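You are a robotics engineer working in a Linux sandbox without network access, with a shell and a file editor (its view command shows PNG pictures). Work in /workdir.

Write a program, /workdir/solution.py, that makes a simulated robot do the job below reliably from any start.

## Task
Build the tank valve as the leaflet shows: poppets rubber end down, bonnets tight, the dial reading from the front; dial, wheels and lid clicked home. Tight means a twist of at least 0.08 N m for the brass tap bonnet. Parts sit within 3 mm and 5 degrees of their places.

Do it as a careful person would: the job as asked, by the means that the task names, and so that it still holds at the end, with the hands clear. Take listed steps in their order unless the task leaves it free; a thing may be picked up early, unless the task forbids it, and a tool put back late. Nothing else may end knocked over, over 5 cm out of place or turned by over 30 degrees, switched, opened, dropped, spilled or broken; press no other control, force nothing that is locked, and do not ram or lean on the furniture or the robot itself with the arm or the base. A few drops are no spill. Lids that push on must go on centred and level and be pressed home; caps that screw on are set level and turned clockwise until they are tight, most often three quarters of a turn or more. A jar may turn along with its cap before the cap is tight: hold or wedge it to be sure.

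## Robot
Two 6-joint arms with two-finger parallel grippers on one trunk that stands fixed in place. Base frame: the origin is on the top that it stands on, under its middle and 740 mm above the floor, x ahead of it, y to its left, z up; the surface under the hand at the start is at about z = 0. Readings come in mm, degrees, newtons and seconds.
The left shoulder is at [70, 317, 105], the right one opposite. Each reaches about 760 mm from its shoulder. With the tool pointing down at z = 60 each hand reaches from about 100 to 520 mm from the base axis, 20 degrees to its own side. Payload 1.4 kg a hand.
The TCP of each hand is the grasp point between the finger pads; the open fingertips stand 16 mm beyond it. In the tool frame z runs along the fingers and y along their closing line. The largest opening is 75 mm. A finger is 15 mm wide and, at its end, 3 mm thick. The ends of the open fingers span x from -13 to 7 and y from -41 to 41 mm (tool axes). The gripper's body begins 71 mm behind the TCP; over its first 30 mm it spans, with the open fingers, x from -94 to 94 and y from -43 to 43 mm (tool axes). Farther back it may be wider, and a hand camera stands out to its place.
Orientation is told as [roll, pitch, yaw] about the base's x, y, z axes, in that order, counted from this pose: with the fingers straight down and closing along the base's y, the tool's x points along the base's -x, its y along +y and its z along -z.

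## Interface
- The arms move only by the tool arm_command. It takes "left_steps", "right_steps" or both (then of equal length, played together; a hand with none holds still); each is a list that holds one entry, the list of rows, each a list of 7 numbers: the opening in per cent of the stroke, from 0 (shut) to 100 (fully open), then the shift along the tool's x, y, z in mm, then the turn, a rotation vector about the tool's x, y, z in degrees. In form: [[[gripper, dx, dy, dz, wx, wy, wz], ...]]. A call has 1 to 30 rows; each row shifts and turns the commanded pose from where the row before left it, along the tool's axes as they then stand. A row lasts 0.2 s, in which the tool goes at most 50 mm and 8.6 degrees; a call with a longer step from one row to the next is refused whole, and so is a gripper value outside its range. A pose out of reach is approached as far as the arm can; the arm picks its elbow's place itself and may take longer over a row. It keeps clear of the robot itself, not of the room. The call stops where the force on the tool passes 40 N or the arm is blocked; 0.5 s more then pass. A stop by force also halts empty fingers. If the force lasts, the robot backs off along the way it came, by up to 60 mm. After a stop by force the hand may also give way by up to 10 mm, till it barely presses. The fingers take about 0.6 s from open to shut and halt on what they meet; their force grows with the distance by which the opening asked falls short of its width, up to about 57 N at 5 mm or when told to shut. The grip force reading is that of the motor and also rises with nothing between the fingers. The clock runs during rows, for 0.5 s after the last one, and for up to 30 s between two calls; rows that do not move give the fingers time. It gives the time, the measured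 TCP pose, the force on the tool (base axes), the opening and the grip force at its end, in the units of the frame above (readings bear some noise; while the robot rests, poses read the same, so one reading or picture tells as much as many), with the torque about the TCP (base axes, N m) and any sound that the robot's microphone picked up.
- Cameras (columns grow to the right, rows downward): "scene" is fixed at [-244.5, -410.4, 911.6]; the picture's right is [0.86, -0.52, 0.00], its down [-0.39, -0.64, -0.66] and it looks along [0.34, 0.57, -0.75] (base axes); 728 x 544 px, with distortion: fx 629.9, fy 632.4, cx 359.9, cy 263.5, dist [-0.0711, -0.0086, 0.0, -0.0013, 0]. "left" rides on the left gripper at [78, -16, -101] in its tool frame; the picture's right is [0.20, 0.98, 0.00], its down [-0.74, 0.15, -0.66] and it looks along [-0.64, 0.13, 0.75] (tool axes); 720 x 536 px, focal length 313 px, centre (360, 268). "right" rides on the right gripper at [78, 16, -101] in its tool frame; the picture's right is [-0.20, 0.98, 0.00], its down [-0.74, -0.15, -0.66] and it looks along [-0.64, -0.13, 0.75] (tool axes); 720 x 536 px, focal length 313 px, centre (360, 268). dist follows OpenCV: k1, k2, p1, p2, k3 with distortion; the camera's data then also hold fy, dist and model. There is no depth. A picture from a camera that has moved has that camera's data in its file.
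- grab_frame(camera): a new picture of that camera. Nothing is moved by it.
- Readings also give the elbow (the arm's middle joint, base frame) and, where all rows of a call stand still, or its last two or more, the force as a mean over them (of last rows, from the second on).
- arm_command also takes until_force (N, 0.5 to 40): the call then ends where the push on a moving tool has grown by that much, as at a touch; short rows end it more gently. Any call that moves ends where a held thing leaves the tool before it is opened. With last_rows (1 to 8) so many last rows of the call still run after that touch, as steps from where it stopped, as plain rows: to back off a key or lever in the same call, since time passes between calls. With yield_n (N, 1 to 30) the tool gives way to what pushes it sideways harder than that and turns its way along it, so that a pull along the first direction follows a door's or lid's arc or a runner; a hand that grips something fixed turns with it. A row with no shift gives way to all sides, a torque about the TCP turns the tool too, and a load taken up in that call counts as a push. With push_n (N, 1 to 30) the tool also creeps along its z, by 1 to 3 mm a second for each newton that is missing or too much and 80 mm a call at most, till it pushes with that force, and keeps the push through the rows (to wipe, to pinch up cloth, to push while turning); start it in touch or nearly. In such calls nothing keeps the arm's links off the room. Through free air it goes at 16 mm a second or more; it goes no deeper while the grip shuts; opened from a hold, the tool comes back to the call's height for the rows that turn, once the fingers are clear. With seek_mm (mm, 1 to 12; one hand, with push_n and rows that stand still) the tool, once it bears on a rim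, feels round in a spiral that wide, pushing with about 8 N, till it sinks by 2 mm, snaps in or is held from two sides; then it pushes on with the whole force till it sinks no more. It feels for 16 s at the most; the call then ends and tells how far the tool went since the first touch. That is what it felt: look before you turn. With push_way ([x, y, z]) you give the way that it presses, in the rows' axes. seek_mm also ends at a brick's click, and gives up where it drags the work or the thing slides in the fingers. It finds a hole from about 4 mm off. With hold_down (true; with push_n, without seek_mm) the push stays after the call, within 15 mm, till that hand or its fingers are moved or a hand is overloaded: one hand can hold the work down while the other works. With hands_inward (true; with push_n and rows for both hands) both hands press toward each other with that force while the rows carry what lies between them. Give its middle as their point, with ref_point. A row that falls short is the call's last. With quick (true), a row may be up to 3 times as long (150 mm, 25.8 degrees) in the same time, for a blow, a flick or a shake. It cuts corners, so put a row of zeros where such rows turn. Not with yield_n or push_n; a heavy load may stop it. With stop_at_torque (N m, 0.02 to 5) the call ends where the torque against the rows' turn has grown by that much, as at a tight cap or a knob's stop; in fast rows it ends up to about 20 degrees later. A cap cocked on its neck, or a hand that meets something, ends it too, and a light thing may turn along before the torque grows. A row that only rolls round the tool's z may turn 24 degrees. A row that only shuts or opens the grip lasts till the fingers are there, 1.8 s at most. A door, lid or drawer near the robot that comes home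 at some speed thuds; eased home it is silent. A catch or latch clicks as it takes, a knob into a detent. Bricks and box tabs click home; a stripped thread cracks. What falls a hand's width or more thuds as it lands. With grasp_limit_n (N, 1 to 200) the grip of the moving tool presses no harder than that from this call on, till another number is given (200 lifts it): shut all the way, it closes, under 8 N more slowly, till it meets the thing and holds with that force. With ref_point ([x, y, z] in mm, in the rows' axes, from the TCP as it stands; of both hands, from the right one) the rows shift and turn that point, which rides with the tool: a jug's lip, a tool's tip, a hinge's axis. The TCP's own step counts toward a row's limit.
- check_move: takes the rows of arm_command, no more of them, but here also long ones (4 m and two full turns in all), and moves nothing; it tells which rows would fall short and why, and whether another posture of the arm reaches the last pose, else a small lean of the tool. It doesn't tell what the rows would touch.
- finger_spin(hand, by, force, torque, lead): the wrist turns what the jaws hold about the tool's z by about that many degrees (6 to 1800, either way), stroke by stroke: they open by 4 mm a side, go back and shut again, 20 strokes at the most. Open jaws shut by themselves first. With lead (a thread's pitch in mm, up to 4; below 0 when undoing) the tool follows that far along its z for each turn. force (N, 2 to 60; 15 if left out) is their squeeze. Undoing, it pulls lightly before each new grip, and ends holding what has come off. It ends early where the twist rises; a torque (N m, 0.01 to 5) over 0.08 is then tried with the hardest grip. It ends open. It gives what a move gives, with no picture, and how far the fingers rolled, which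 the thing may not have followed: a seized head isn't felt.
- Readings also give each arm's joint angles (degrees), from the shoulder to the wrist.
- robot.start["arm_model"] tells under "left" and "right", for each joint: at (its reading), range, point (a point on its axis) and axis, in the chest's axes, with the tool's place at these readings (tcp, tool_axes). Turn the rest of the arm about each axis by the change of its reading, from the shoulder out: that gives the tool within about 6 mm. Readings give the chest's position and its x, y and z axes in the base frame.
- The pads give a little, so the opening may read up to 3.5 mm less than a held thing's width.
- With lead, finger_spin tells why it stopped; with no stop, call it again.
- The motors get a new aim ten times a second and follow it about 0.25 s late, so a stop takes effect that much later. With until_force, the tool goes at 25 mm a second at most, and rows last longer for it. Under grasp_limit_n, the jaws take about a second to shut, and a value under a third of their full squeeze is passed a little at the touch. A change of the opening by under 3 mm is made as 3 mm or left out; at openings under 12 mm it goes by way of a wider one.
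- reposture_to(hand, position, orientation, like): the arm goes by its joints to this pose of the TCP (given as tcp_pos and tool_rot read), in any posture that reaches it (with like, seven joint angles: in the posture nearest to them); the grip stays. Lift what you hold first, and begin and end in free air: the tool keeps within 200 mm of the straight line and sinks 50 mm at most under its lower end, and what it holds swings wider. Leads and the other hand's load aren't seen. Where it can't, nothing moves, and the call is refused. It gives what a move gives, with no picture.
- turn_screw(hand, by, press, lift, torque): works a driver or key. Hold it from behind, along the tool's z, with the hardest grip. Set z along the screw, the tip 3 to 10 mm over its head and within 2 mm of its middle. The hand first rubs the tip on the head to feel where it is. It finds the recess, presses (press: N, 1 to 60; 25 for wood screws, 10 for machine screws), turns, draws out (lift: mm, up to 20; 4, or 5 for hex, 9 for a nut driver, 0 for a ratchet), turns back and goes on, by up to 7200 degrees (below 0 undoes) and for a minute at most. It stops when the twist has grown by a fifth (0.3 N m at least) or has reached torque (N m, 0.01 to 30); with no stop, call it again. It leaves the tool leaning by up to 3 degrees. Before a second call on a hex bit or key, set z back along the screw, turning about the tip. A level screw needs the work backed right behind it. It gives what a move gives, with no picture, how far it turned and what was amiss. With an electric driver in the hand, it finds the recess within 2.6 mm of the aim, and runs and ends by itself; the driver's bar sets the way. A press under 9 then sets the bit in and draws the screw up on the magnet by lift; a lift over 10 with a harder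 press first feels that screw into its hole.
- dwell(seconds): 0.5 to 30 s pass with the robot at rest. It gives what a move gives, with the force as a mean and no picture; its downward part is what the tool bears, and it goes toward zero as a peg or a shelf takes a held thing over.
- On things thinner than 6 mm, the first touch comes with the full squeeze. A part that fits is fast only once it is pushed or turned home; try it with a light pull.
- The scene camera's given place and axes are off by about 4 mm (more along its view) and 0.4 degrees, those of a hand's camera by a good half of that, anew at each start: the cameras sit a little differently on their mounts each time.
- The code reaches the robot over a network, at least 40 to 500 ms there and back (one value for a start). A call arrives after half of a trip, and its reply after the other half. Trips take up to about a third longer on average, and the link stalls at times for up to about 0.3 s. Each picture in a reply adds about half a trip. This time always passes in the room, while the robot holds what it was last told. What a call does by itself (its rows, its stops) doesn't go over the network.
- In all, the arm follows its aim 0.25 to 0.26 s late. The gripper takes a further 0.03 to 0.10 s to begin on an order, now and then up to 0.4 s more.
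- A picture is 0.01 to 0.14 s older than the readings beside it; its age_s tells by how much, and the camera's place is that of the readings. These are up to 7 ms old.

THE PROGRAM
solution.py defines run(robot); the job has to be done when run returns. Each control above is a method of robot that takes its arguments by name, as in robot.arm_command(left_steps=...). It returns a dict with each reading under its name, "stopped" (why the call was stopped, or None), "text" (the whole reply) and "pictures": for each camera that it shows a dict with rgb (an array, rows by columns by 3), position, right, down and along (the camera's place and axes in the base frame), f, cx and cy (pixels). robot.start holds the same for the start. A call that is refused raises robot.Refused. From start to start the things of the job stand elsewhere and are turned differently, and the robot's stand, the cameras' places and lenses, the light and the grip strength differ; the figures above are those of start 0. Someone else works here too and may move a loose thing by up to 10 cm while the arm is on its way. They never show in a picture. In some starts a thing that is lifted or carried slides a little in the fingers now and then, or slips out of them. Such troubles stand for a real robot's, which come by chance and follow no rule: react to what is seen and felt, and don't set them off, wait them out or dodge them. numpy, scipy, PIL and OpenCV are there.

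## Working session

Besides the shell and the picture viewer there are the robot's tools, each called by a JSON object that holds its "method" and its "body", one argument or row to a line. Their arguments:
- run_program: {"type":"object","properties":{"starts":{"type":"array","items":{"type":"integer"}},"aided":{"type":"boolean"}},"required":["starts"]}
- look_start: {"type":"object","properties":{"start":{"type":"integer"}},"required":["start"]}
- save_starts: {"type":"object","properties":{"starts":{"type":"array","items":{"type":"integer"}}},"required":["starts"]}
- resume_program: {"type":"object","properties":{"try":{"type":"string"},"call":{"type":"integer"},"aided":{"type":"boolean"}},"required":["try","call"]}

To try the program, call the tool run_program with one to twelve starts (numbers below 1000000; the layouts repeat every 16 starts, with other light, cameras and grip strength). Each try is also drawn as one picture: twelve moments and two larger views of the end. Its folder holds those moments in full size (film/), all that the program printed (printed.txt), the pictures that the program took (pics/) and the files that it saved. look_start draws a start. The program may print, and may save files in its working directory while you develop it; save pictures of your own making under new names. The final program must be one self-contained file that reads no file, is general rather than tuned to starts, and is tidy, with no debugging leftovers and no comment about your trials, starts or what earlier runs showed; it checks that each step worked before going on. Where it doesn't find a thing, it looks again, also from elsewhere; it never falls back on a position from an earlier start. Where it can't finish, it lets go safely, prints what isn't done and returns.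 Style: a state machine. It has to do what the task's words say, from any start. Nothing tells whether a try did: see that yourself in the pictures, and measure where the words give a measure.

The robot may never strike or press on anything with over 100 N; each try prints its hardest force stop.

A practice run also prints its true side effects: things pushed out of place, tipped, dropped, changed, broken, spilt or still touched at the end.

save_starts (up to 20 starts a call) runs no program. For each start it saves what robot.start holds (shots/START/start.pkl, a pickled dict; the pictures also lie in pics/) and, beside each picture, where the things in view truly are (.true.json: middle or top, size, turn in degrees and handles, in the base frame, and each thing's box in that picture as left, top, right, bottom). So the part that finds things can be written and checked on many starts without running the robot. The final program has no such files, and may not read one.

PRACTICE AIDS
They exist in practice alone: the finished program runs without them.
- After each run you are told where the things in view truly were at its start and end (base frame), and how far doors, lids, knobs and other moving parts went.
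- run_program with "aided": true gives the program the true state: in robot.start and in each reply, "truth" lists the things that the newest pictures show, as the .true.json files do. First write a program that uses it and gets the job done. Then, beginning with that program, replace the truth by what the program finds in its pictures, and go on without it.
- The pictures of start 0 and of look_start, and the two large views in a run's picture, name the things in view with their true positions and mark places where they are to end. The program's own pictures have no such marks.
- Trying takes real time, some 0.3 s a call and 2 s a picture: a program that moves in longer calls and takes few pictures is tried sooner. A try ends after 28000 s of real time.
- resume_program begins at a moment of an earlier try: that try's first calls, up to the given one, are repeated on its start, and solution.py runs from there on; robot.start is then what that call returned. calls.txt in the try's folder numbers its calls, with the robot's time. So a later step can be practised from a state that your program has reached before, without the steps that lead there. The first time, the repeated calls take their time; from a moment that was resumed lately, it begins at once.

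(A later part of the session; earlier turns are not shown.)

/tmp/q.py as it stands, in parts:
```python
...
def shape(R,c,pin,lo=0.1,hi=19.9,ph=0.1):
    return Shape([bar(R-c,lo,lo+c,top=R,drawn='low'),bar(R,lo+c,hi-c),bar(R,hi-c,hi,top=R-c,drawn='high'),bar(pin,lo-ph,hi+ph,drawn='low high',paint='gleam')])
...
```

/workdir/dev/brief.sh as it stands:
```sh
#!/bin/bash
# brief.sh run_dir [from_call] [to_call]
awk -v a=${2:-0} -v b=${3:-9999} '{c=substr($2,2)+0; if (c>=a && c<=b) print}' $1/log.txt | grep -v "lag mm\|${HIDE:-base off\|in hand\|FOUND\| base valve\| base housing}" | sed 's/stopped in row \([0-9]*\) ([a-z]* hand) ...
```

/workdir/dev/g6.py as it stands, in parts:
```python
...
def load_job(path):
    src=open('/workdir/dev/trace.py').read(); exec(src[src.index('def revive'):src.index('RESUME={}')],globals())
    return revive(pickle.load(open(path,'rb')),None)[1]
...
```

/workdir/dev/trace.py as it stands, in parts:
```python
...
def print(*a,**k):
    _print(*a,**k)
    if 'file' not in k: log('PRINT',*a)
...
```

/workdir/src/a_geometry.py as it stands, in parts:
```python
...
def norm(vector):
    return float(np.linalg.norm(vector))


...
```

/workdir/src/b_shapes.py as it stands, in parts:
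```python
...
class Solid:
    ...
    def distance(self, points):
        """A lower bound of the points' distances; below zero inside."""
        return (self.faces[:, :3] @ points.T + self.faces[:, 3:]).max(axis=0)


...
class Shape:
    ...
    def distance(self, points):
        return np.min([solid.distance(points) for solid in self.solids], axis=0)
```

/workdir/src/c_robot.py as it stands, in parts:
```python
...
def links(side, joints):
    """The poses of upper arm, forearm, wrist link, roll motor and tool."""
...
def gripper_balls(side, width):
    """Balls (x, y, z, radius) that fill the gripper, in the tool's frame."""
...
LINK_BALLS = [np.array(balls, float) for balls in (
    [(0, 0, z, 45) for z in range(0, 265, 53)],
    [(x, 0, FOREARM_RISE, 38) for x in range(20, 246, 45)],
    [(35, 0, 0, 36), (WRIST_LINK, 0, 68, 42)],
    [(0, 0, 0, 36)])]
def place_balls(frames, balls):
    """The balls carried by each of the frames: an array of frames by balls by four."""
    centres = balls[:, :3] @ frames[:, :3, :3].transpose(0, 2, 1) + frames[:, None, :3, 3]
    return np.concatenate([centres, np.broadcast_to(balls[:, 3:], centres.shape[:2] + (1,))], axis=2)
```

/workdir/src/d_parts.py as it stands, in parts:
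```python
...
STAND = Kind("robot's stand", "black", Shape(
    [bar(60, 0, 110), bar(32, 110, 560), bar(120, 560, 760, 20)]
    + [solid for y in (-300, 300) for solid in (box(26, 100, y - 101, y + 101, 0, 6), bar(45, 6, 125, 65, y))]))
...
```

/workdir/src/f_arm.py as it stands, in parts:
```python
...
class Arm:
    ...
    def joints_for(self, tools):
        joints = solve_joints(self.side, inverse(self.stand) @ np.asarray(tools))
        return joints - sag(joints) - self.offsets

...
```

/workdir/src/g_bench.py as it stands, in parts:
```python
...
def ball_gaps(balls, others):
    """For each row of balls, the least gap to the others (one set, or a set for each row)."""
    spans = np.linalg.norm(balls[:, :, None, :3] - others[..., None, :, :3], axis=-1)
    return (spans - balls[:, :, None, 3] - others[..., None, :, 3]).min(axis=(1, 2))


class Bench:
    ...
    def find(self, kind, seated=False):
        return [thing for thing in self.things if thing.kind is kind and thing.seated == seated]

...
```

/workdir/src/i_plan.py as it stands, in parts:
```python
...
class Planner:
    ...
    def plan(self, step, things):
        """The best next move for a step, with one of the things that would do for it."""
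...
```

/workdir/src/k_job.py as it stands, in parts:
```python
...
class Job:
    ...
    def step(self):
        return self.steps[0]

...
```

```bash
cd /workdir; cat src/d_parts.py; cat src/a_geometry.py | sed -n 1,152p
```

```text
# --------------------------------------------------------------------------------------
# The valve and its parts. A part's frame has its origin under its middle as it stands.
# The valve's x points from its front to its back, its y to the left.
# --------------------------------------------------------------------------------------

TANK_TOP, WELL_TOP, TAP_TOP, HOUSING_HEIGHT = 40.0, 73.0, 77.0, 76.0
WELL = (-22.0, 0.0)
LEFT_TAP, RIGHT_TAP = (14.0, 27.0), (14.0, -27.0)
WALL_MIDDLE = 66.7      # of the housing, from its centre
POPPET_HOLES, POPPET_HOLE_FLOOR = (-20.0, 20.0), 10.0
ROUGH = 30.0            # the cost of a grip that will only do for moving a part about on the bench


@dataclass(eq=False)
class Grip:
    spot: np.ndarray    # the tool's axes at the middle of the pinch, in the part's frame
    bite: float         # how far the fingertips reach beyond the spot
    width: float
    cost: float

    @property
    def tool(self):
        return self.spot @ pose((0, 0, self.bite - FINGERTIP))

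    def fits(self, shape):
        """Whether the fingers get as far as this width before they meet another part of the shape."""
        balls = gripper_balls(1, round(self.width) + 3)
        return (shape.distance(carry(self.tool, balls[:, :3])) > balls[:, 3]).all()


def pinches(spot, width, yaws=(0, 90, 180, 270), bites=(4.0,), lean=60, cost=0.0, roll=0, step=7.5):
    """Grips at a spot, turned about the part's z and tilted about their closing line."""
    return [Grip(pose(spot, rot_x(roll) @ rot_z(yaw) @ rot_y(tilt) @ DOWNWARD), bite, width,
                 cost + 3 * rank + min(abs(tilt), 60) ** 2 / 400)
            for yaw in yaws for tilt in np.arange(-lean, lean + 1, step) for rank, bite in enumerate(bites)]


def end_to_end(length):
    """Grips along the axis of a part that lies on its side."""
    return pinches((0, 0, length / 2), length, (0, 180), (3,), 180, ROUGH, roll=90, step=15)


def lying(shape, rotation):
    """The pose of a turned shape that touches the bench, with its middle over the origin."""
    x, y, _ = rotation @ shape.middle
    return pose((-x, -y, -(shape.corners @ rotation[2]).min()), rotation)


ON_SIDE, UPSIDE_DOWN = rot_y(90), rot_y(180)


@dataclass(eq=False)
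class Kind:
    name: str
    paint: str
    shape: Shape
    period: float = 360.0       # its outline repeats after this turn about its z; 0 if it is round
    grips: list = field(default_factory=list)
    tumbles: tuple = ()         # how else than upright it can lie on the bench
    squeeze: float = 57.0
    two_ended: bool = False     # whether it is the same upside down

    def __post_init__(self):
        self.rests = [np.eye(4)] + [lying(self.shape, rotation) for rotation in self.tumbles]
        self.grips = [grip for grip in self.grips if grip.fits(self.shape)]
        self.end_over_end = pose(UP * 2 * self.shape.middle[2], UPSIDE_DOWN)
        self.turns = np.array([flat(0, 0, 0, yaw) for yaw in np.arange(0, 360, self.period or 15)])
        if self.two_ended:
            self.turns = np.vstack([self.turns, self.turns @ self.end_over_end])

    def lowest(self, placed):
        """The height of its lowest point at a pose."""
        return carry(placed, self.shape.corners)[:, 2].min()


@dataclass(eq=False)
class Thing:
    kind: Kind
    pose: np.ndarray
    seated: bool = False
    doubt: float = 0.0      # how far it may be from that pose

    @property
    def middle(self):
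        return carry(self.pose, self.kind.shape.middle)

    @property
    def upright(self):
        return self.pose[2, 2] > 0.85

    @property
    def turns(self):
        """The changes of its frame that make no difference. An upright dial shows which way it faces."""
        return self.kind.turns[:1] if self.kind is DIAL and self.upright else self.kind.turns


VALVE = Kind("valve", "red", Shape(
    [bar(100.6, 1.7, 19.6, drawn="low high"), bar(100.5, 19.6, 36.75, top=95.9, drawn="high"),
     bar(88, 30, TANK_TOP, drawn=""), box(-50, 50, -50, 50, TANK_TOP, 44.8, drawn="low high"),
     Solid(square(50, 44.8), square(47.5, 48), drawn="high"),
     bar(44, 48, 61), bar(16.9, 61, WELL_TOP, *WELL)]
    + [bar(12.4, 61, TAP_TOP, *tap) for tap in (LEFT_TAP, RIGHT_TAP)]
    + [box(25, 42, y - 6, y + 6, 63, 75, drawn="") for _, y in (LEFT_TAP, RIGHT_TAP)]
    + [bar(4.1, 48, 51.2, x, y, drawn="high") for x in (-39, 39) for y in (-39, 39)]
    + [box(-16, 16, -126, 126, 0, 10, drawn="")],
    [closed(circle(10.1, WELL_TOP, *WELL))]
    + [closed(circle(8.1, TAP_TOP, *tap)) for tap in (LEFT_TAP, RIGHT_TAP)]))

LEAFLET = Kind("leaflet", "white", Shape(
    [Solid(rectangle(-96, 96, -210, 210, 0), rectangle(38, 40, -210, 210, 265), drawn="")],
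    [closed(np.array([(-96, -210, 0), (-96, 210, 0), (38, 210, 265), (38, -210, 265)], float))]
    + [np.array([(-96, y, 0), (96, y, 0)], float) for y in (-210, 210)]))

STAND = Kind("robot's stand", "black", Shape(
    [bar(60, 0, 110), bar(32, 110, 560), bar(120, 560, 760, 20)]
    + [solid for y in (-300, 300) for solid in (box(26, 100, y - 101, y + 101, 0, 6), bar(45, 6, 125, 65, y))]))

BLOCK = Kind("drilled block", "brown", Shape(
    [box(-39.8, 39.8, -25.85, 25.85, 0.2, 21.85)], [closed(circle(7, 21.85, x)) for x in POPPET_HOLES]), 180)

POPPET = Kind("poppet", "steel", Shape(
    [bar(5.85, 0.5, 2, drawn="low", paint="black"), bar(5.9, 2, 26.75, paint="mirror"),
     bar(5.9, 26.75, 27.65, top=5, drawn="high")]),
    0, pinches((0, 0, 22), 12, bites=(4, 1), lean=150) + pinches((0, 0, 25), 12, bites=(4, 1), lean=150, cost=2)
    + pinches((0, 0, 6), 12, bites=(4, 1), lean=180, cost=8) + end_to_end(28), (ON_SIDE, UPSIDE_DOWN), 20)

BONNET = Kind("bonnet", "brass", Shape(
    [bar(7.8, 0.7, 6.65, drawn="low sides"),
     Solid(ring(12.6, 6.65, corners=6, phase=30), ring(12.6, 18.2, corners=6, phase=30)),
     bar(10.1, 18.2, 21, drawn="high"), bar(4.6, 21, 30.6, drawn="low sides", paint="mirror"),
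     bar(4.6, 30.6, 31.7, top=3.8, drawn="high", paint="steel")]),
    60, pinches((0, 0, 13.5), 22, range(30, 360, 60)) + pinches((0, 0, 13), 25, (0, 180), (4, 1), 180, 10)
    + end_to_end(32), (ON_SIDE,))

ROTOR = Kind("rotor", "black", Shape(
    [bar(9.15, 0.1, 0.95, top=10, drawn="low"), bar(10, 0.95, 19.05), bar(10, 19.05, 19.9, top=9.15, drawn="high"),
     bar(3, 0, 20, drawn="low high", paint="gleam")]),
    0, pinches((0, 0, 15), 20, bites=(4, 1), lean=120) + end_to_end(20), (ON_SIDE,), 20, two_ended=True)

DIAL = Kind("dial", "black", Shape(
    [bar(17.7, 0.1, 13.4, drawn="low sides"), bar(17.7, 13.4, 14.9, top=16.2, drawn="high"),
     bar(16, 14, 14.95, drawn="", paint="white")], [closed(circle(10.2, 0.1))]),
    0, pinches((0, 0, 9), 36, range(0, 360, 15), (4, 1)) + pinches((0, 0, 9), 36, (0, 180), (4, 1), 150)
    + pinches((0, 0, 4), 36, (0, 180), (5, 3), 180, 4) + end_to_end(15), (ON_SIDE, UPSIDE_DOWN))

WHEEL_SHAPE = Shape(
    [bar(15.75, 5.8, 14.3, drawn=""), bar(15.75, 14.3, 15.8, top=14.4, drawn=""), bar(9.2, 0.2, 5.8)],
    [closed(fluted(radius, z, 1.15, 15)) for radius, z in ((17, 5.8), (17, 14.3), (15.6, 15.85))]
    + [closed(circle(5.05, 0.2))])
RED_WHEEL, GREEN_WHEEL = (
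    Kind(colour + " wheel", colour, WHEEL_SHAPE, 30, pinches((0, 0, 11), 33, bites=(4, 1), lean=150)
         + pinches((0, 0, 6), 33, (0, 180), (5, 3), 180, 6) + end_to_end(16), (ON_SIDE, UPSIDE_DOWN))
    for colour in ("red", "green"))


def housing_shape(outer=68.3, inner=65.3, top=75.3, floor=2.7, hole=50.6, slot=15.65, sill=37.3):
    solids = []
    for frame in (flat(0, 0), flat(0, 0, 0, 180)):
        solids += [solid.moved(frame) for solid in (
            box(inner, outer, -outer, outer, 0, top, ""), box(-slot, slot, inner, outer, 0, sill, ""),
            box(-outer, -slot, inner, outer, 0, top, ""), box(slot, outer, inner, outer, 0, top, ""),
            box(hole, inner, -inner, inner, 0, floor, ""), box(-inner, inner, hole, inner, 0, floor, ""))]
    lines = [closed(square(*loop)) for loop in ((outer, 0), (inner, floor), (hole, floor), (hole, 0))]
    for half, bottom in ((outer, 0), (inner, floor)):
        rim = [(-half, top), (-slot, top), (-slot, sill), (slot, sill), (slot, top), (half, top)]
        for side in (-half, half):
            lines += [np.array([(x, side, z) for x, z in leg]) for leg in zip(rim, rim[1:])]
            lines += [np.array([(side, -half, top), (side, half, top)])]
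            lines += [np.array([(x, side, bottom), (x, side, top)]) for x in (-half, half)]
    return Shape(solids, lines)


HOUSING = Kind("housing", "yellow", housing_shape(), 180, [
    grip for side in (-WALL_MIDDLE, WALL_MIDDLE) for grip in
    pinches((side, 0, 60), 3, (90, 270), (8,))
    + [grip for x in (-38, 38) for grip in pinches((x, side, 60), 3, (0, 180), (8,), cost=4)]
    + [grip for y in (-30, -15, 15, 30) for grip in pinches((side, y, 66), 3, (90, 270), (6,), 67.5, ROUGH)]])


def stub_shape(faces=(-16.25, -13, -9.5, -6.2), half=19.9, web=15, top=37.7, end=15.25):
    """A plate with a groove round it, and a tube that points along x."""
    axis = pose((0, 0, 20), rot_y(90))
    solids = [box(*faces[:2], -half, half, 0, top, ""), box(*faces[1:3], -web, web, 4, top, ""),
              box(*faces[2:], -half, half, 0, top, ""), bar(12.8, faces[3], end, drawn="high sides").moved(axis),
              box(faces[3], 5.8, -3, 3, 0, 7.6)]
    side = [(faces[0], half), (faces[1], half), (faces[1], web), (faces[2], web), (faces[2], half), (faces[3], half)]
    rim = closed(np.array([(x, y, top) for x, y in side] + [(x, -y, top) for x, y in side[::-1]]))
    lines = [rim[i:i + 2] for i in range(len(rim) - 1)]
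    lines += [np.array([(x, y, 0), (x, y, top)]) for x in faces for y in (-half, half)]
    lines += [np.array([(x, -half, 0), (x, half, 0)]) for x in faces[::3]]
    return Shape(solids, lines + [carry(axis, closed(circle(9.7, x))) for x in (faces[0], end)])


STUB = Kind("hose stub", "black", stub_shape(), 360,
            pinches((-11.2, 0, 33), 40, (0, 180), (4, 2), 120) + pinches((-11.2, 0, 19), 40, (0, 180), (5, 2), 180, 6)
            + pinches((-0.5, 0, 30), 31.5, (90, 270), (5,), cost=3) + pinches((4, 0, 20), 26, (0, 180), (5,), 180, 5)
            + pinches((-0.5, 0, 22), 31.5, (90, 270), (4,), 180, 6)
            + pinches((-11.2, 0, 19), 38, (0, 180), (0, -8), 180, 8, roll=90)
            + [grip for roll in (-32, 32) for grip in pinches((8, 0, 20), 26, (0, 180), cost=ROUGH, roll=roll, step=5)],
            (ON_SIDE @ rot_z(180), ON_SIDE @ rot_z(71.7), ON_SIDE @ rot_z(-71.7), rot_y(167.3), ON_SIDE))

LID = Kind("lid", "yellow", Shape(
    [box(-68.2, 68.2, -68.2, 68.2, 6, 10.4, "high", "clear"), box(-64, 64, -64, 64, 0, 6, "", "clear"),
     bar(18.1, 9, 26.9, drawn="")]
    + [box(63.3, 68, -68, 68, 9, 10.3, "", "steel").moved(flat(0, 0, 0, yaw)) for yaw in range(0, 360, 90)],
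    [closed(line) for line in (square(63.05, 10.4), fluted(19, 9.3, 0.75, 15), fluted(19, 24.85, 0.75, 15),
                               fluted(17, 27, 0.75, 15))]),
    90, pinches((0, 0, 20), 37, range(0, 360, 30), (5, 2)))

LOOSE_THINGS = {HOUSING: 1, LID: 1, BLOCK: 1, DIAL: 1, RED_WHEEL: 1, GREEN_WHEEL: 1,
                BONNET: 2, STUB: 2, ROTOR: 1, POPPET: 2}


@dataclass(eq=False)
class Step:
    """One part's way into its place. Heights are those of the part's origin over the bench."""
    title: str
    kind: Kind
    place: tuple        # in the valve's frame
    clear: float        # from this height it goes straight down
    mouth: float        # here it meets what it goes into
    release: float      # down to here the fingers lead it
    home: float
    base: Kind = VALVE  # what it is lined up with
    yaw: float = 0.0
    press: float = 0.0  # the force that clicks it home

    @property
    def lift(self):
        return self.clear - self.release

    def goals(self, base):
        """The poses in which the part may be let go, given the pose of the base."""
        turns = self.kind.turns[:1] if self.kind is DIAL else self.kind.turns
        return self.seat(base, self.release) @ turns[turns[:, 2, 2] > 0]

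    def seat(self, base, height, like=None):
        """A pose straight over the place, given the pose of the base; as far as may be, turned like another."""
        seat = base @ flat(*self.place, height - TANK_TOP * (self.base is HOUSING), self.yaw)
        if like is None or self.kind is DIAL:
            return seat
        yaw = yaw_of(inverse(seat) @ like)
        return seat @ flat(0, 0, 0, yaw - wrap(yaw, self.kind.period) if self.kind.period >= 90 else yaw)


HOUSING_TOP = TANK_TOP + HOUSING_HEIGHT
SIDES = (("left", LEFT_TAP, 1), ("right", RIGHT_TAP, -1))
LEAFLET_STEPS = (
    [Step(name + " poppet", POPPET, tap, 100, TAP_TOP, 62, 62) for name, tap, _ in SIDES]
    + [Step(name + " bonnet", BONNET, tap, 110, 90, TAP_TOP, 72) for name, tap, _ in SIDES]
    + [Step("rotor", ROTOR, WELL, 103, WELL_TOP, 65, 61.7),
       Step("dial", DIAL, WELL, 108, 82, 75.5, 74.3, press=30),
       Step("red wheel", RED_WHEEL, LEFT_TAP, 122, 104, 95, 93, press=30),
       Step("green wheel", GREEN_WHEEL, RIGHT_TAP, 122, 104, 95, 93, press=30),
       Step("housing", HOUSING, (0, 0), 122, 48, TANK_TOP, TANK_TOP)]
    + [Step(name + " hose stub", STUB, (0, sign * (WALL_MIDDLE + 11.25)), 132, HOUSING_TOP, 89, 78,
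            HOUSING, 90 * sign) for name, _, sign in SIDES]
    + [Step("lid", LID, (0, 0), 134, HOUSING_TOP, 111, 109.3, HOUSING, press=30)])


"""Builds the tank valve as its leaflet shows.

The program is a state machine (class Job, at the end of the file):

  FIND_VALVE, CALIBRATE   find the valve; learn the errors of both arms from pictures of it
  SURVEY                  look for loose parts until all are known, and for any that goes missing
  PLAN                    choose the arm and grip for the next step of the leaflet
  APPROACH, GRASP, CARRY  fetch the part, with a look at it before and after it is taken
  SET_DOWN                put it on the bench, where it has to be turned over or taken anew
  INSERT, RELEASE         line it up by sight, lead it in by feel, and press it till it clicks
  CHECK                   see whether it sits right; only then is the step done
  SCREW, PRESS, ALIGN     tighten a bonnet, press a part home, or turn the dial to the front
  RECOVER                 get clear after a setback, and go on from what is then seen
  FINISH                  let go of whatever is held, and park both arms

Things are found by fitting the edges of their shapes to the pictures.
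"""

import enum
import functools
import itertools
import math
import re
from dataclasses import dataclass, field, replace

import cv2
import numpy as np
from scipy.optimize import least_squares
from scipy.spatial import ConvexHull
from scipy.spatial.transform import Rotation

# --------------------------------------------------------------------------------------
# Frames. Lengths are in mm and angles in degrees; a pose is a 4 x 4 matrix.
# --------------------------------------------------------------------------------------

UP = np.array([0.0, 0.0, 1.0])
DOWNWARD = np.diag([-1.0, 1.0, -1.0])       # the tool's axes with the fingers straight down
FINGERTIP = 16.0                            # how far the fingers reach beyond the TCP


def turn(vector):
    """The rotation matrix of a rotation vector."""
    return cv2.Rodrigues(np.radians(np.asarray(vector, float)))[0]


def turn_vector(matrix):
    return Rotation.from_matrix(matrix[:3, :3]).as_rotvec(degrees=True)


def rot_x(angle):
    c, s = math.cos(math.radians(angle)), math.sin(math.radians(angle))
    return np.array([[1, 0, 0], [0, c, -s], [0, s, c]])


def rot_y(angle):
    c, s = math.cos(math.radians(angle)), math.sin(math.radians(angle))
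    return np.array([[c, 0, s], [0, 1, 0], [-s, 0, c]])


def rot_z(angle):
    c, s = math.cos(math.radians(angle)), math.sin(math.radians(angle))
    return np.array([[c, -s, 0], [s, c, 0], [0, 0, 1]])


def pose(place=(0, 0, 0), rotation=None):
    result = np.eye(4)
    result[:3, 3] = place
    if rotation is not None:
        result[:3, :3] = rotation
    return result


def flat(x, y, z=0.0, yaw=0.0):
    """An upright pose."""
    return pose((x, y, z), rot_z(yaw))


def inverse(frame):
    return pose(-frame[:3, :3].T @ frame[:3, 3], frame[:3, :3].T)


def carry(frame, points):
    return np.asarray(points, float) @ frame[:3, :3].T + frame[:3, 3]


def from_step(step):
    """The pose of a shift and a rotation vector (six numbers)."""
    return pose(step[:3], turn(step[3:]))


def to_step(frame):
    return np.r_[frame[:3, 3], turn_vector(frame)]


def slack_about(frame, spreads):
    """The covariance of a step, given its six spreads along and about the axes of a frame."""
    rotation = frame[:3, :3]
    lever = np.radians(np.cross(frame[:3, 3], rotation.T).T)
    spread = np.block([[rotation, lever], [np.zeros((3, 3)), rotation]]) * spreads
    return spread @ spread.T


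def shifted(frame, shift):
    moved = np.array(frame, float)
    moved[..., :3, 3] += shift
    return moved


def raised(frame, height):
    return shifted(frame, UP * height)


def withdrawn(tools, distance):
    """Poses of the tool moved upward, square to the line along which the fingers close."""
    closing = tools[..., :3, 1]
    return shifted(tools, distance * unit(UP - closing * closing[..., 2:]))


def first_of(*poses):
    return next(each for each in poses if each is not None)


def heading(vector):
    return math.degrees(math.atan2(vector[1], vector[0]))


def yaw_of(frame):
    return heading(frame[:3, 0])


def wrap(angle, period=360.0):
    return (angle + period / 2) % period - period / 2


def norm(vector):
    return float(np.linalg.norm(vector))


def unit(vectors):
    vectors = np.asarray(vectors, float)
    return vectors / np.maximum(np.linalg.norm(vectors, axis=-1, keepdims=True), 1e-9)


def angle_between(a, b):
    return math.degrees(math.acos(float(np.clip(unit(a) @ unit(b), -1, 1))))


def apart(a, b):
    """The horizontal distance between two poses."""
    return norm(a[:2, 3] - b[:2, 3])
```

```bash
cd /workdir; ls runs/029_start173/states | sed -n 12,40p | tr '\n' ' '; cat dev/g6.py | head -40; cat > dev/g11.py <<'E'
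from g6 import *
def rep(arm,j,w,tag):
    *body,tl=[f for f in links(arm.side,j)]; hb=gripper_balls(arm.side,round(w)); B=place_balls(tl,hb)[0]
    d=STAND.shape.distance(B[:,:3])-B[:,3]; i=d.argmin()
    U=place_balls(body[0],LINK_BALLS[0])[0]; du=np.linalg.norm(B[:,None,:3]-U[None,:,:3],axis=-1)-B[:,None,3]-U[None,:,3]; k=np.unravel_index(du.argmin(),du.shape)
    print(tag,'q',np.ravel(j).round(),'stand %.1f'%d.min(),hb[i].round(),B[i].round(),'upper %.1f'%du.min(),hb[k[0]].round(),k[1])
    for n,(f,balls) in enumerate(zip(body[1:],LINK_BALLS[1:])):
        L=place_balls(f,balls)[0]; print('      link',n+1,'stand %.0f'%(STAND.shape.distance(L[:,:3])-L[:,3]).min(),'upper %.0f'%ball_gaps(L[None],U[None])[0],end='')
    print()
for s in ('214','224','238','252','266'):
    job=load_job('/workdir/runs/029_start173/states/%s_RECOVER.pkl'%s); arm=job.arms[0]; rep(arm,arm.joints,arm.width,s)
job=load_job('/workdir/runs/029_start173/states/268_PLAN.pkl'); arm=job.arms[0]
m=job.planner.plan(job.step,job.bench.find(job.step.kind))
rep(arm,arm.joints_for(m.start@m.grip.tool),41,'ok')
E
cd dev; OMP_NUM_THREADS=1 python3 g11.py
```

```text
205_PLAN.pkl 214_RECOVER.pkl 216_PLAN.pkl 224_RECOVER.pkl 226_PLAN.pkl 238_RECOVER.pkl 240_PLAN.pkl 252_RECOVER.pkl 254_PLAN.pkl 266_RECOVER.pkl 268_PLAN.pkl 289_PLAN.pkl 302_INSERT.pkl 311_CHECK.pkl 312_SCREW.pkl 382_CHECK.pkl 383_PLAN.pkl 394_INSERT.pkl 403_CHECK.pkl 404_PLAN.pkl 417_INSERT.pkl 428_CHECK.pkl 429_PLAN.pkl 441_INSERT.pkl 456_CHECK.pkl 457_PLAN.pkl 469_INSERT.pkl 480_CHECK.pkl 485_PLAN.pkl from g1 import *
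def load_job(path):
    src=open('/workdir/dev/trace.py').read(); exec(src[src.index('def revive'):src.index('RESUME={}')],globals())
    return revive(pickle.load(open(path,'rb')),None)[1]
if __name__=='__main__':
  for p,h in (('024_start10/states/626_RECOVER.pkl',1),('023_start26/states/650_RECOVER.pkl',1),('023_start26/states/237_RECOVER.pkl',0),('023_start10/states/243_RECOVER.pkl',0)):
    job=load_job('/workdir/runs/'+p); arm=job.arms[h]; b=job.bench
    *body,tl=arm.frames(arm.joints); B=place_balls(tl,gripper_balls(arm.side,round(arm.width)))[0]
    print(p,arm.joints.round(),arm.tool[:3,3])
    for k,s in enumerate(STAND.shape.solids):
        d=s.distance(B[:,:3])-B[:,3]
        if d.min()<70: print('  solid',k,d.min().round(1),B[d.argmin()].round(),gripper_balls(arm.side,round(arm.width))[d.argmin()].round())
    for f,balls,n in zip(body,LINK_BALLS,'upper fore wrist motor'.split()):
        L=place_balls(f,balls)[0]; print('  ',n,'to stand',[(k,(s.distance(L[:,:3])-L[:,3]).min().round()) for k,s in enumerate(STAND.shape.solids) if (s.distance(L[:,:3])-L[:,3]).min()<60],'to hand',ball_gaps(B[None],L).round())
214 q [-79.  -9. 138.  72.  74.  31.] stand 30.0 [ 4. 29.  8.  2.] [119. 355.  54.   2.] upper 13.8 [ -6.  39. -52.  12.] 0
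      link 1 stand 123 upper 14      link 2 stand 112 upper 110      link 3 stand 98 upper 90
224 q [-78.  -9. 139.  71.  75.  32.] stand 30.2 [ 4. 29.  8.  2.] [120. 354.  50.   2.] upper 14.1 [ -6.  39. -52.  12.] 0
      link 1 stand 120 upper 13      link 2 stand 112 upper 109      link 3 stand 98 upper 89
238 q [-77.  -8. 139.  71.  75.  32.] stand 30.3 [-6. 29. 14.  2.] [119. 361.  38.   2.] upper 15.1 [ -6.  39. -52.  12.] 0
      link 1 stand 120 upper 13      link 2 stand 112 upper 109      link 3 stand 98 upper 89
252 q [-78. -10. 138.  72.  74.  33.] stand 29.4 [ -2.  36. -37.   9.] [103. 374.  91.   9.] upper 12.4 [ -6.  39. -52.  12.] 0
      link 1 stand 120 upper 13      link 2 stand 109 upper 109      link 3 stand 95 upper 89
266 q [-78.  -9. 138.  72.  75.  33.] stand 30.5 [ -2.  36. -37.   9.] [103. 375.  90.   9.] upper 13.6 [ -6.  39. -52.  12.] 0
      link 1 stand 122 upper 13      link 2 stand 111 upper 110      link 3 stand 97 upper 89
ok q [-69. -20. 148.  60.  81.  45.] stand 15.3 [-21.  24.  -7.   4.] [117. 382.  25.   4.] upper 13.9 [ -6.  30. -86.  16.] 0
      link 1 stand 87 upper 7      link 2 stand 73 upper 84      link 3 stand 68 upper 68
```

```bash
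cd /workdir; grep -l "robot's body" runs/0[12]*/log.txt | tr '\n' ' '; echo; grep -h "robot's body" runs/0[12]*/log.txt | grep -v "^$" | wc -l; for f in $(grep -l "robot's body" runs/02*/log.txt); do echo $f; grep "robot's body" $f | cut -c1-140 | head -3; done; grep -h "out of reach" runs/02*/log.txt | sed 's/.*approached as far as the arm can//' | sed 's/[0-9.]\+/N/g' | cut -c1-90 | sort | uniq -c | sort -rn | head
```

```text
runs/015_start102/log.txt runs/016_start119/log.txt runs/023_start10/log.txt runs/023_start26/log.txt runs/024_start10/log.txt runs/025_start138/log.txt runs/025_start150/log.txt runs/027_start154/log.txt runs/029_start170/log.txt runs/029_start173/log.txt 
57
runs/023_start10/log.txt
 299 c240       arm l 5 {'until_force': 12} t494 tcp [115.6, -168.4, 34.1] F [0.2, 0.8, 0.9] w 46.5 left hand out of reach, approached as fa
 299 c241       arm l 1  t495 tcp [116.0, -168.1, 33.4] F [0.7, -0.4, 0.0] w 46.5 left hand out of reach, approached as far as the arm can: 
 299 c242       arm l 1  t496 tcp [116.0, -168.1, 33.4] F [0.2, 0.6, -0.4] w 46.5 left hand out of reach, approached as far as the arm can: 
runs/023_start26/log.txt
 307 c234       arm l 5 {'until_force': 12} t526 tcp [115.3, -169.1, 38.2] F [-0.1, -0.5, 0.2] w 47.5 left hand out of reach, approached as 
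 307 c235       arm l 1  t527 tcp [115.3, -169.0, 38.1] F [0.5, -0.5, 0.1] w 47.5 left hand out of reach, approached as far as the arm can: 
 307 c236       arm l 1  t528 tcp [115.3, -169.0, 38.1] F [0.1, 0.0, -0.5] w 47.5 left hand out of reach, approached as far as the arm can: 
runs/024_start10/log.txt
 500 c623       arm r 8 {'until_force': 12} t1223 tcp [215.0, -194.6, 41.1] F [-0.1, 0.3, -0.5] w 24.2 right hand out of reach, approached a
 501 c624       arm r 1  t1224 tcp [215.0, -194.7, 41.1] F [-0.3, 1.5, -0.5] w 23.9 right hand out of reach, approached as far as the arm ca
runs/025_start138/log.txt
 408 c235       arm r 6 {'until_force': 12} t473 tcp [40.4, -139.7, 39.4] F [0.4, 0.6, 1.7] w 47.0 right hand out of reach, approached as fa
 408 c236       arm r 1  t474 tcp [40.4, -139.7, 39.4] F [-0.3, 1.0, 2.5] w 47.0 right hand out of reach, approached as far as the arm can: 
 408 c237       arm r 1  t475 tcp [40.4, -139.7, 39.3] F [0.0, 0.9, 2.3] w 47.0 right hand out of reach, approached as far as the arm can: r
runs/025_start150/log.txt
 436 c187       arm l 8 {'until_force': 12} t413 tcp [106.6, 121.7, 76.1] F [-1.7, 1.3, 2.9] w 24.1 left hand out of reach, approached as fa
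 436 c188       arm l 3  t414 tcp [106.6, 121.8, 76.1] F [-0.7, 1.4, 2.1] w 24.1 left hand out of reach, approached as far as the arm can: r
runs/027_start154/log.txt
 815 c594       arm r 8 {'until_force': 12} t1078 tcp [216.2, -194.8, 38.8] F [0.3, 0.8, 0.5] w 24.0 right hand out of reach, approached as 
 815 c595       arm r 1  t1079 tcp [216.2, -194.8, 38.8] F [-0.8, 0.9, -0.2] w 24.0 right hand out of reach, approached as far as the arm ca
runs/029_start170/log.txt
 501 c268       arm l 5 {'until_force': 12} t534 tcp [113.0, -168.0, 36.4] F [-1.3, 1.5, 0.0] w 47.5 left hand out of reach, approached as f
 502 c269       arm l 1  t535 tcp [113.0, -168.0, 36.4] F [0.6, 0.9, 0.6] w 47.5 left hand out of reach, approached as far as the arm can: r
 502 c270       arm l 1  t536 tcp [113.0, -168.0, 36.4] F [-0.6, 1.1, -0.6] w 47.5 left hand out of reach, approached as far as the arm can:
runs/029_start173/log.txt
 467 c210       arm l 2  t494 tcp [142.9, 373.5, 60.6] F [-0.6, -0.7, 1.3] w 54.0 left hand out of reach, approached as far as the arm can: 
 468 c211       arm l 9 {'until_force': 12} t495 tcp [142.4, 373.8, 59.6] F [-0.3, -0.3, 0.4] w 54.0 left hand out of reach, approached as f
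 468 c212       arm l 3  t496 tcp [142.5, 373.8, 59.6] F [0.3, -0.7, -0.5] w 54.0 left hand out of reach, approached as far as the arm can: 
     52 : row N (row N: the arm would meet the robot's body; short by N mm and N degrees)
     10 : row N (row N: the arm would meet the other arm; short by N mm and N degrees)
      1 : row N (row N: the arm can't take that pose from this posture; short by N mm and N degree
```

```bash
cd /workdir; grep -n "PRINT Setback\|MOVE right bonnet" runs/029_start167/log.txt runs/029_start174/log.txt | cut -c1-220; c=$(grep "does not go in" runs/029_start174/log.txt | awk '{print substr($2,2)}'); HIDE="base |in hand|lag" W=170 dev/brief.sh runs/029_start174 $((c-58)) $c | cut -c1-190
```

```text
runs/029_start167/log.txt:263: 371 c127 PRINT Setback: the fingers did not get down to the bonnet
runs/029_start167/log.txt:462: 473 c216 MOVE right bonnet left cost 35.7 from [232.1 254.8  10.9] tilt 45/45 w 25 bite 4 final
runs/029_start167/log.txt:475: 479 c221 MOVE right bonnet left cost 54.5 from [306.  259.   10.9] tilt 30/60 w 25 bite 4 final
runs/029_start167/log.txt:700: 609 c302 PRINT Setback: the right bonnet does not go in
runs/029_start167/log.txt:721: 623 c311 MOVE right bonnet left cost 34.2 from [239.9  29.1  10.9] tilt 45/45 w 25 bite 4 final
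runs/029_start174/log.txt:438: 456 c209 MOVE right bonnet left cost 44.0 from [380.9 243.7  10.9] tilt 38/52 w 25 bite 4 final
runs/029_start174/log.txt:677: 611 c297 PRINT Setback: the right bonnet does not go in
runs/029_start174/log.txt:701: 629 c308 MOVE right bonnet left cost 49.9 from [380.5 240.1  10.9] tilt 52/38 w 25 bite 4 RELAY [180.  90.   0.] tilt 90>0
runs/029_start174/log.txt:736: 652 c325 MOVE right bonnet right cost 3.1 from [178.9  88.2  16.2] tilt 0/0 w 22 bite 4.0 final
c239 load bonnet q0.65 151 at [ 332.3 -233.8 98.6] tilt 3.8 yaw 120.2
c239 in hand [-0.1 -0.4 -0.1 -0.5 2.2 -0.1] slide [-0.1 0.1 -0.1 -0.4 2.3 -0.2]
c239 base valve q0.28 953 at [ 317.7 -202. 37.9] tilt 0.8 yaw 0.5
c239 base off [ 0.8 -0.9 -0.6 -0.4 -0.7 0.4]
c239 over seat [-6.1 1.8 82.6 0.4 3.2 0.1]
c240 arm l 4 t592 tcp [334.1, -216.1, 97.9] F [1.5, -4.2, 1.6] w 24.3
c241 load bonnet q0.75 172 at [ 331.1 -232.6 101. ] tilt 2.7 yaw 119.2
c241 in hand [-0.4 -0.7 -0.2 -0.5 2.5 1.7] slide [-0.3 -0.2 -0.1 -0.4 2.7 1.6]
c241 base valve q0.41 943 at [ 318.1 -200.5 38.3] tilt 0.9 yaw 0.5
c241 base off [ 1.4 -0.1 -0.2 0.8 -0.3 0.4]
c241 over seat [-4.1 2.7 85.5 -0.8 2.8 -0.8]
c242 arm l 1 t594 tcp [333.2, -214.1, 104.0] F [1.3, -5.5, 1.1] w 24.3
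c243 arm l 1 t595 tcp [334.1, -211.7, 105.4] F [0.0, -2.6, 4.4] w 24.3
c244 arm l 1 t596 tcp [333.7, -206.2, 103.4] F [-0.4, 0.8, 4.1] w 24.3
c245 arm l 1 t597 tcp [334.1, -207.6, 102.9] F [-1.8, 2.2, 4.4] w 24.3
c246 arm l 1 t598 tcp [334.0, -210.1, 103.4] F [-0.8, 0.1, 4.1] w 24.3
c247 arm l 3 u7 t600 tcp [335.5, -212.0, 102.5] F [-2.6, 1.8, 6.2] w 24.3
c248 load bonnet q0.62 211 at [ 332.6 -228.7 104.7] tilt 0.8 yaw 119.9
c248 in hand [ 0. -0.7 -0.1 0.3 1.4 1.1] slide [-0.1 -0.3 -0. 0.3 1.5 1. ]
c248 base valve q0.48 832 at [ 318.6 -200.4 37.5] tilt 0.8 yaw -0.5
c248 base off [ 2.3 0.1 -1. 0.8 0.1 -0.5]
c248 over seat [-0.7 0.3 89.9 0.5 1.5 -0.2]
c249 arm l 3 {'push_n': 9, 'seek_mm': 5} t618 tcp [325.1, -213.2, 100.0] F [1.6, -2.4, 7.5] w 24.3 the left tool went since the first touch: [-7.9, -0.1, -0.6]
c250 arm l 1 t619 tcp [324.8, -212.4, 100.4] F [0.8, -0.2, 6.5] w 24.3
c251 arm l 1 t620 tcp [324.5, -210.9, 100.3] F [0.1, 0.4, 6.8] w 24.3
c252 arm l 1 t622 tcp [324.1, -210.3, 100.6] F [1.2, -0.6, 6.3] w 24.3
c253 load bonnet q0.63 233 at [ 321.2 -226.6 104. ] tilt 4.8 yaw 120.9
c253 in hand [ 0.1 -0.5 -0.1 0.1 1. 0.1] slide [-0.2 -0.1 -0.1 0.2 1.2 -0. ]
c253 base valve q0.39 943 at [ 317.8 -202.1 37.1] tilt 0.8 yaw -0.1
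c253 base off [ 0.8 -1.3 -1.4 0.2 -0.8 -0.1]
c253 over seat [ 5.9 7.3 89.3 1.2 4.6 0.9]
c254 load bonnet q0.64 234 at [ 321.1 -226.6 104. ] tilt 4.8 yaw 120.8
c254 in hand [ 0. -0.5 -0.1 0.2 1. 0.1] slide [-0.2 -0.1 -0.1 0.3 1.2 -0. ]
c254 base valve q0.41 937 at [ 316.5 -200.9 37.2] tilt 0.6 yaw 1.0
c254 base off [ 0.1 -0.3 -1.3 0.6 -0. 1. ]
c254 over seat [ 4.9 7.9 89.4 0.8 5.3 0.8]
c255 arm l 2 t625 tcp [323.3, -208.5, 101.1] F [1.0, -0.7, 3.5] w 24.3
c256 load bonnet q0.64 237 at [ 320.4 -224.9 104.2] tilt 4.1 yaw 120.7
c256 in hand [ 0.1 -0.5 -0.1 0.3 1. 0.1] slide [-0.1 -0.1 -0.1 0.4 1.2 0. ]
c256 base valve q0.46 952 at [ 316. -200.7 37.4] tilt 0.7 yaw 1.3
c256 base off [-0.2 -0.1 -1.1 0.6 0.3 1.3]
c256 over seat [ 6.8 7.8 89.5 0.4 4.7 0.7]
c257 arm l 1 t627 tcp [329.6, -210.3, 102.4] F [-1.6, 3.4, 6.8] w 24.3
c258 arm l 1 t628 tcp [331.5, -210.6, 102.8] F [-3.0, 2.2, 6.5] w 24.3
c259 arm l 1 t629 tcp [332.9, -211.0, 103.1] F [-0.5, 0.2, 7.3] w 24.3
c260 arm l 1 t630 tcp [333.2, -210.8, 103.4] F [-1.4, -1.2, 6.7] w 24.3
c261 arm l 1 t632 tcp [333.8, -210.8, 103.5] F [-2.2, 0.9, 4.3] w 24.3
c262 arm l 3 u7 t633 tcp [335.6, -212.8, 102.7] F [-0.8, 0.6, 6.6] w 24.3
c263 load bonnet q0.67 218 at [ 333. -229.3 104.6] tilt 0.1 yaw 120.6
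c263 in hand [-0. -0.5 -0.2 -0.1 1. 0. ] slide [-0.2 -0. -0.2 -0.1 1.2 -0.1]
c263 base valve q0.29 798 at [ 316.3 -199.2 38.3] tilt 1.0 yaw -0.7
c263 base off [-0.3 1.1 -0.2 1. -0.2 -0.8]
c263 over seat [-3.4 -1.8 89.1 0.5 0.8 0.6]
c264 arm l 3 {'push_n': 9, 'seek_mm': 5} t652 tcp [326.9, -216.0, 100.8] F [2.4, -0.9, 7.8] w 24.3 the left tool went since the first touch: [-4.6, -1.2, -0.6]
c265 arm l 1 t653 tcp [326.8, -215.0, 100.7] F [0.7, 0.1, 6.9] w 24.3
c266 arm l 1 t654 tcp [326.0, -213.7, 101.2] F [0.4, -0.6, 5.2] w 24.3
c267 load bonnet q0.68 225 at [ 323.4 -230. 104.1] tilt 3.9 yaw 122.6
c267 in hand [-0.1 -0.5 -0.2 -0.5 1.3 0.3] slide [-0.3 0. -0.2 -0.4 1.4 0.2]
c267 base valve q0.40 917 at [ 316.9 -201.7 37.2] tilt 0.9 yaw -0.2
c267 base off [-0.1 -1. -1.3 0.4 -0.8 -0.2]
c267 over seat [ 1.8 5.5 89.3 -1.7 2.9 2.6]
c268 load bonnet q0.70 225 at [ 323.4 -230. 104.2] tilt 4.0 yaw 122.6
c268 in hand [-0.1 -0.5 -0.2 -0.5 1.2 0.3] slide [-0.3 0. -0.2 -0.4 1.3 0.2]
c268 base valve q0.40 917 at [ 316.9 -201.8 37.3] tilt 0.9 yaw -0.1
c268 base off [-0.1 -1.1 -1.2 0.4 -0.8 -0.2]
c268 over seat [ 1.8 5.5 89.3 -1.7 3. 2.6]
c269 arm l 2 t657 tcp [324.4, -212.0, 101.8] F [0.2, 0.0, 4.9] w 24.3
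c270 load bonnet q0.66 231 at [ 321.7 -228.4 104.5] tilt 3.2 yaw 122.3
c270 in hand [-0.1 -0.5 -0.2 -0.3 1.1 0.2] slide [-0.3 0. -0.2 -0.2 1.3 0.1]
c270 base valve q0.48 939 at [ 315.4 -201.1 37.7] tilt 0.7 yaw 1.1
c270 base off [-0.8 -0.6 -0.8 0.6 0.4 1.1]
c270 over seat [ 3.7 6.7 89.5 -2.4 2.9 2.3]
c271 arm l 1 t659 tcp [329.1, -211.3, 102.6] F [-0.9, 1.0, 4.7] w 24.3
c272 arm l 1 t660 tcp [330.6, -211.6, 102.9] F [-1.7, -0.2, 7.4] w 24.3
c273 arm l 1 t661 tcp [331.5, -210.7, 103.4] F [-0.5, -1.8, 5.8] w 24.3
c274 arm l 1 t662 tcp [331.8, -210.5, 103.5] F [-0.9, -1.3, 5.2] w 24.3
c275 arm l 1 t664 tcp [331.7, -210.6, 103.8] F [0.1, -1.2, 4.8] w 24.3
c276 arm l 3 u7 t665 tcp [332.1, -211.7, 102.7] F [-1.2, 0.7, 7.6] w 24.3
c277 load bonnet q0.76 224 at [ 329. -228.6 104.7] tilt 0.9 yaw 118.6
c277 in hand [-0.2 -0.8 -0.2 0.3 1.4 1.8] slide [-0.3 -0.5 -0.2 0.4 1.6 1.7]
c277 base valve q0.35 884 at [ 318.2 -200.1 37.5] tilt 1.0 yaw -0.0
c277 base off [ 1.7 0.3 -1. 1. -0.1 -0.1]
c277 over seat [ 1.1 2.8 89.9 -0.2 0.2 -1.4]
c278 arm l 3 {'push_n': 9, 'seek_mm': 5} t683 tcp [324.7, -213.6, 100.1] F [2.3, -1.3, 6.6] w 24.3 the left tool went since the first touch: [-3.0, 0.1, -1.2]
c279 arm l 1 t684 tcp [324.6, -213.1, 100.3] F [2.0, -0.5, 4.9] w 24.3
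c280 load bonnet q0.68 223 at [ 321.9 -229.6 103.5] tilt 2.0 yaw 121.3
c280 in hand [-1.1 -0.5 -0.3 -0.4 5.2 0.4] slide [-0.4 0. -0.3 -0.3 5.3 0.3]
c280 base valve q0.26 933 at [ 317.8 -201.6 37.8] tilt 1.0 yaw -0.1
c280 base off [ 1.3 -1.3 -0.7 1. -0.1 -0.1]
c280 over seat [ 5.1 8.1 88.4 -1.1 -0.2 1.3]
c281 load bonnet q0.68 223 at [ 321.9 -229.7 103.5] tilt 2.2 yaw 121.3
c281 in hand [-1.1 -0.5 -0.3 -0.5 5.3 0.5] slide [-0.4 0. -0.3 -0.4 5.4 0.4]
c281 base valve q0.25 938 at [ 318.1 -202. 37.6] tilt 0.5 yaw -0.1
c281 base off [ 1.3 -1.1 -0.9 0.2 -0.5 -0.2]
c281 over seat [ 4.8 8.1 88.2 -1.3 -1.2 1.2]
c282 arm l 2 t687 tcp [323.4, -211.2, 101.6] F [1.6, -1.3, 5.3] w 24.3
c283 load bonnet q0.67 225 at [ 320.6 -227.9 104.6] tilt 2.4 yaw 120.9
c283 in hand [-1.1 -0.6 -0.3 -0.2 5.3 0.6] slide [-0.5 -0.1 -0.3 -0.1 5.5 0.4]
c283 base valve q0.48 955 at [ 315.4 -200.6 37.6] tilt 0.8 yaw 1.1
c283 base off [-0.8 -0.1 -0.9 0.7 0.4 1.1]
c283 over seat [ 5.4 7.9 89.7 -1.6 -1. 0.8]
c284 arm l 1 t689 tcp [328.1, -210.5, 101.0] F [-2.4, 1.0, 4.8] w 24.3
c285 arm l 1 t690 tcp [329.7, -210.8, 101.2] F [-2.5, 0.3, 7.2] w 24.3
c286 arm l 1 t692 tcp [331.5, -211.6, 101.3] F [-1.4, 0.6, 7.7] w 24.3
c287 arm l 1 t693 tcp [330.8, -211.7, 101.4] F [-1.3, 1.5, 6.0] w 24.3
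c288 arm l 1 t694 tcp [331.6, -211.6, 101.6] F [-1.7, 1.7, 3.5] w 24.3
c289 arm l 3 u7 t696 tcp [333.5, -214.4, 100.6] F [-3.0, 2.3, 7.2] w 24.3
c290 load bonnet q0.75 207 at [ 330.4 -231.1 104.2] tilt 1.1 yaw 119.3
c290 in hand [-1.1 -0.8 -0.2 -0.3 5.7 1.7] slide [-0.4 -0.3 -0.2 -0.2 5.8 1.6]
c290 base valve q0.37 918 at [ 318.3 -200.9 37.2] tilt 0.6 yaw 0.2
c290 base off [ 1.7 -0.4 -1.3 0.6 -0.2 0.1]
c290 over seat [-1.4 2.5 89.6 -0.7 0.4 -0.7]
c291 arm l 3 {'push_n': 9, 'seek_mm': 5} t714 tcp [325.3, -217.3, 98.4] F [2.3, -0.6, 7.0] w 24.3 the left tool went since the first touch: [-4.0, -1.1, -0.9]
c292 arm l 1 t715 tcp [324.8, -216.8, 98.6] F [2.1, -0.1, 6.4] w 24.3
c293 arm l 1 t716 tcp [324.2, -216.2, 99.1] F [1.0, -1.6, 6.0] w 24.3
c294 arm l 1 t717 tcp [323.9, -215.8, 99.4] F [0.3, -0.4, 5.8] w 24.3
c295 load bonnet q0.67 197 at [ 321. -231.9 104.1] tilt 4.3 yaw 121.3
c295 in hand [-1.2 -0.5 -0.4 -0.3 4.8 0.4] slide [-0.6 0. -0.3 -0.3 5. 0.3]
c295 base valve q0.27 967 at [ 316.3 -201. 37.6] tilt 1.3 yaw -0.1
c295 base off [ 0.3 -0.7 -0.9 1.1 0.6 -0.2]
c295 over seat [ 1.3 9.6 89.5 -1.5 5.3 1.4]
c296 load bonnet q0.69 197 at [ 321. -231.9 104.1] tilt 4.2 yaw 121.4
c296 in hand [-1.1 -0.5 -0.3 -0.4 4.9 0.4] slide [-0.6 0. -0.3 -0.3 5. 0.3]
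c296 base valve q0.25 975 at [ 317.8 -201.6 37.5] tilt 1.0 yaw 0.6
c296 base off [ 1.7 -1.1 -1. 0.8 0.6 0.6]
c296 over seat [ 2.3 10.9 89.4 -1.6 4.9 1.4]
c297 arm l 2 t720 tcp [323.1, -214.8, 100.1] F [1.4, -1.3, 4.7] w 24.3
c297 PRINT Setback: the right bonnet does not go in
c297 RECOVER
```

```bash
cd /workdir; awk '{c=substr($2,2)+0} c>=216 && c<=239' runs/029_start174/log.txt | grep -v "in hand\|base off" | cut -c6-200
```

```text
c216       arm l 6 {'until_force': 12} t541 tcp [383.4, 244.5, 24.5] F [-0.3, 0.9, 0.2] w 47.5
c216            lag mm [0.2 0.3 0.5]
c217       arm l 3 {'grasp_limit_n': 57.0} t543 tcp [383.6, 244.6, 24.3] F [-1.0, -0.1, 1.7] w 24.3
c217            lag mm [ 0.2  0.1 -0.2]
c218       arm l 5  t545 tcp [383.8, 244.2, 65.6] F [0.2, 0.5, -1.1] w 24.3
c218            lag mm [-0.1 -0.3 -3.6]
c219    load bonnet q0.75 243 at [380.3 242.5  54.1] tilt 89.5 yaw -66.7
c219 CARRY
c220       arm l 20  t551 tcp [420.2, 74.4, 84.7] F [-0.9, -0.5, -0.6] w 24.3
c221       arm l 20  t556 tcp [332.7, -209.8, 127.4] F [-0.3, 0.9, -0.7] w 24.3
c221            lag mm [-0.6  1.3  2.5]
c222       dwe l 0 {'seconds': 0.5} t558 tcp [332.7, -209.9, 127.5] F [-0.2, 0.9, -0.2] w 24.3
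c222 INSERT
c223    load bonnet q0.75 233 at [ 329.5 -227.1  129. ] tilt 1.4 yaw 119.3
c223    base valve q0.76 520 at [ 315.8 -201.3   39. ] tilt 0.1 yaw 0.1
c223       over seat [  1.6  -0.6 112.3  -0.3  -1.3  -0.7]
c224       arm l 4 {'until_force': 10} t560 tcp [333.1, -211.6, 107.4] F [-0.1, 0.4, -0.5] w 24.3
c224            lag mm [ 0.4 -0.1 -0.4]
c225    load bonnet q0.68 235 at [ 330.4 -228.3  109.2] tilt 0.4 yaw 120.8
c225    base valve q0.72 796 at [ 315.6 -201.6   39. ] tilt 0.1 yaw 0.0
c225       over seat [-0.2 -0.8 92.4  0.2 -0.5  0.7]
c226       arm l 1  t562 tcp [333.2, -211.4, 105.1] F [0.9, -0.6, 0.2] w 24.3
c226            lag mm [ 0.9  0.3 -1.8]
c227       arm l 1  t564 tcp [331.9, -211.4, 105.4] F [-0.7, 1.3, -1.3] w 24.3
c227            lag mm [-0.4  0.3 -1.5]
c228       arm l 1  t565 tcp [332.1, -212.4, 108.6] F [-0.8, 0.9, -1.6] w 24.3
c228            lag mm [-0.2 -0.7  1.7]
c229       arm l 1  t566 tcp [332.6, -212.1, 108.3] F [-1.2, 1.8, -1.3] w 24.3
c229            lag mm [ 0.3 -0.4  1.4]
c230       arm l 1  t567 tcp [331.4, -211.4, 106.1] F [0.4, 0.6, -0.8] w 24.3
c230            lag mm [-0.9  0.3 -0.8]
c231       arm l 4 {'until_force': 7} t569 tcp [333.9, -214.0, 104.2] F [-1.0, 0.3, 0.6] w 24.3
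c231            lag mm [ 1.6 -2.2  4.3]
c232    load bonnet q0.71 226 at [ 330.9 -230.8  106.3] tilt 1.0 yaw 119.4
c232    base valve q0.70 803 at [ 316.9 -200.7   38.8] tilt 0.1 yaw 0.2
c232       over seat [-3.   1.4 89.8 -0.7  0.4 -0.6]
c233       arm l 3 {'push_n': 9, 'seek_mm': 5} t580 tcp [333.2, -222.5, 97.8] F [-0.4, 0.1, -0.7] w 24.3 the left tool went since the first touch: [-2.3, -2.0, -5.6] stopped in row 3 (left hand):
c234    load bonnet q0.67 177 at [ 330.3 -238.3  102.3] tilt 6.8 yaw 121.3
c234    base valve q0.49 884 at [ 316.  -202.    39.7] tilt 0.8 yaw 0.1
c234       over seat [-10.7   4.4  84.5  -0.    6.    1.3]
c235       arm l 7 {'until_force': 7} t583 tcp [334.1, -219.0, 97.6] F [1.0, -3.5, 2.6] w 24.3
c235            lag mm [ 1.8 -6.9  8.4]
c236       arm l 6 {'until_force': 10} t586 tcp [335.1, -217.7, 96.6] F [1.7, -3.3, 4.1] w 24.3
c236            lag mm [ 2.8 -5.6  8.6]
c237       arm l 6 {'until_force': 14} t588 tcp [335.0, -217.9, 95.0] F [1.4, -2.8, 6.6] w 24.3
c237            lag mm [ 2.7 -5.8  8.6]
c238       arm l 1  t589 tcp [335.1, -217.7, 95.4] F [0.1, -1.6, 4.3] w 24.3
c238            lag mm [-0.4  1.1 -1.8]
c239    load bonnet q0.65 151 at [ 332.3 -233.8   98.6] tilt 3.8 yaw 120.2
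c239    base valve q0.28 953 at [ 317.7 -202.    37.9] tilt 0.8 yaw 0.5
c239       over seat [-6.1  1.8 82.6  0.4  3.2  0.1]
```

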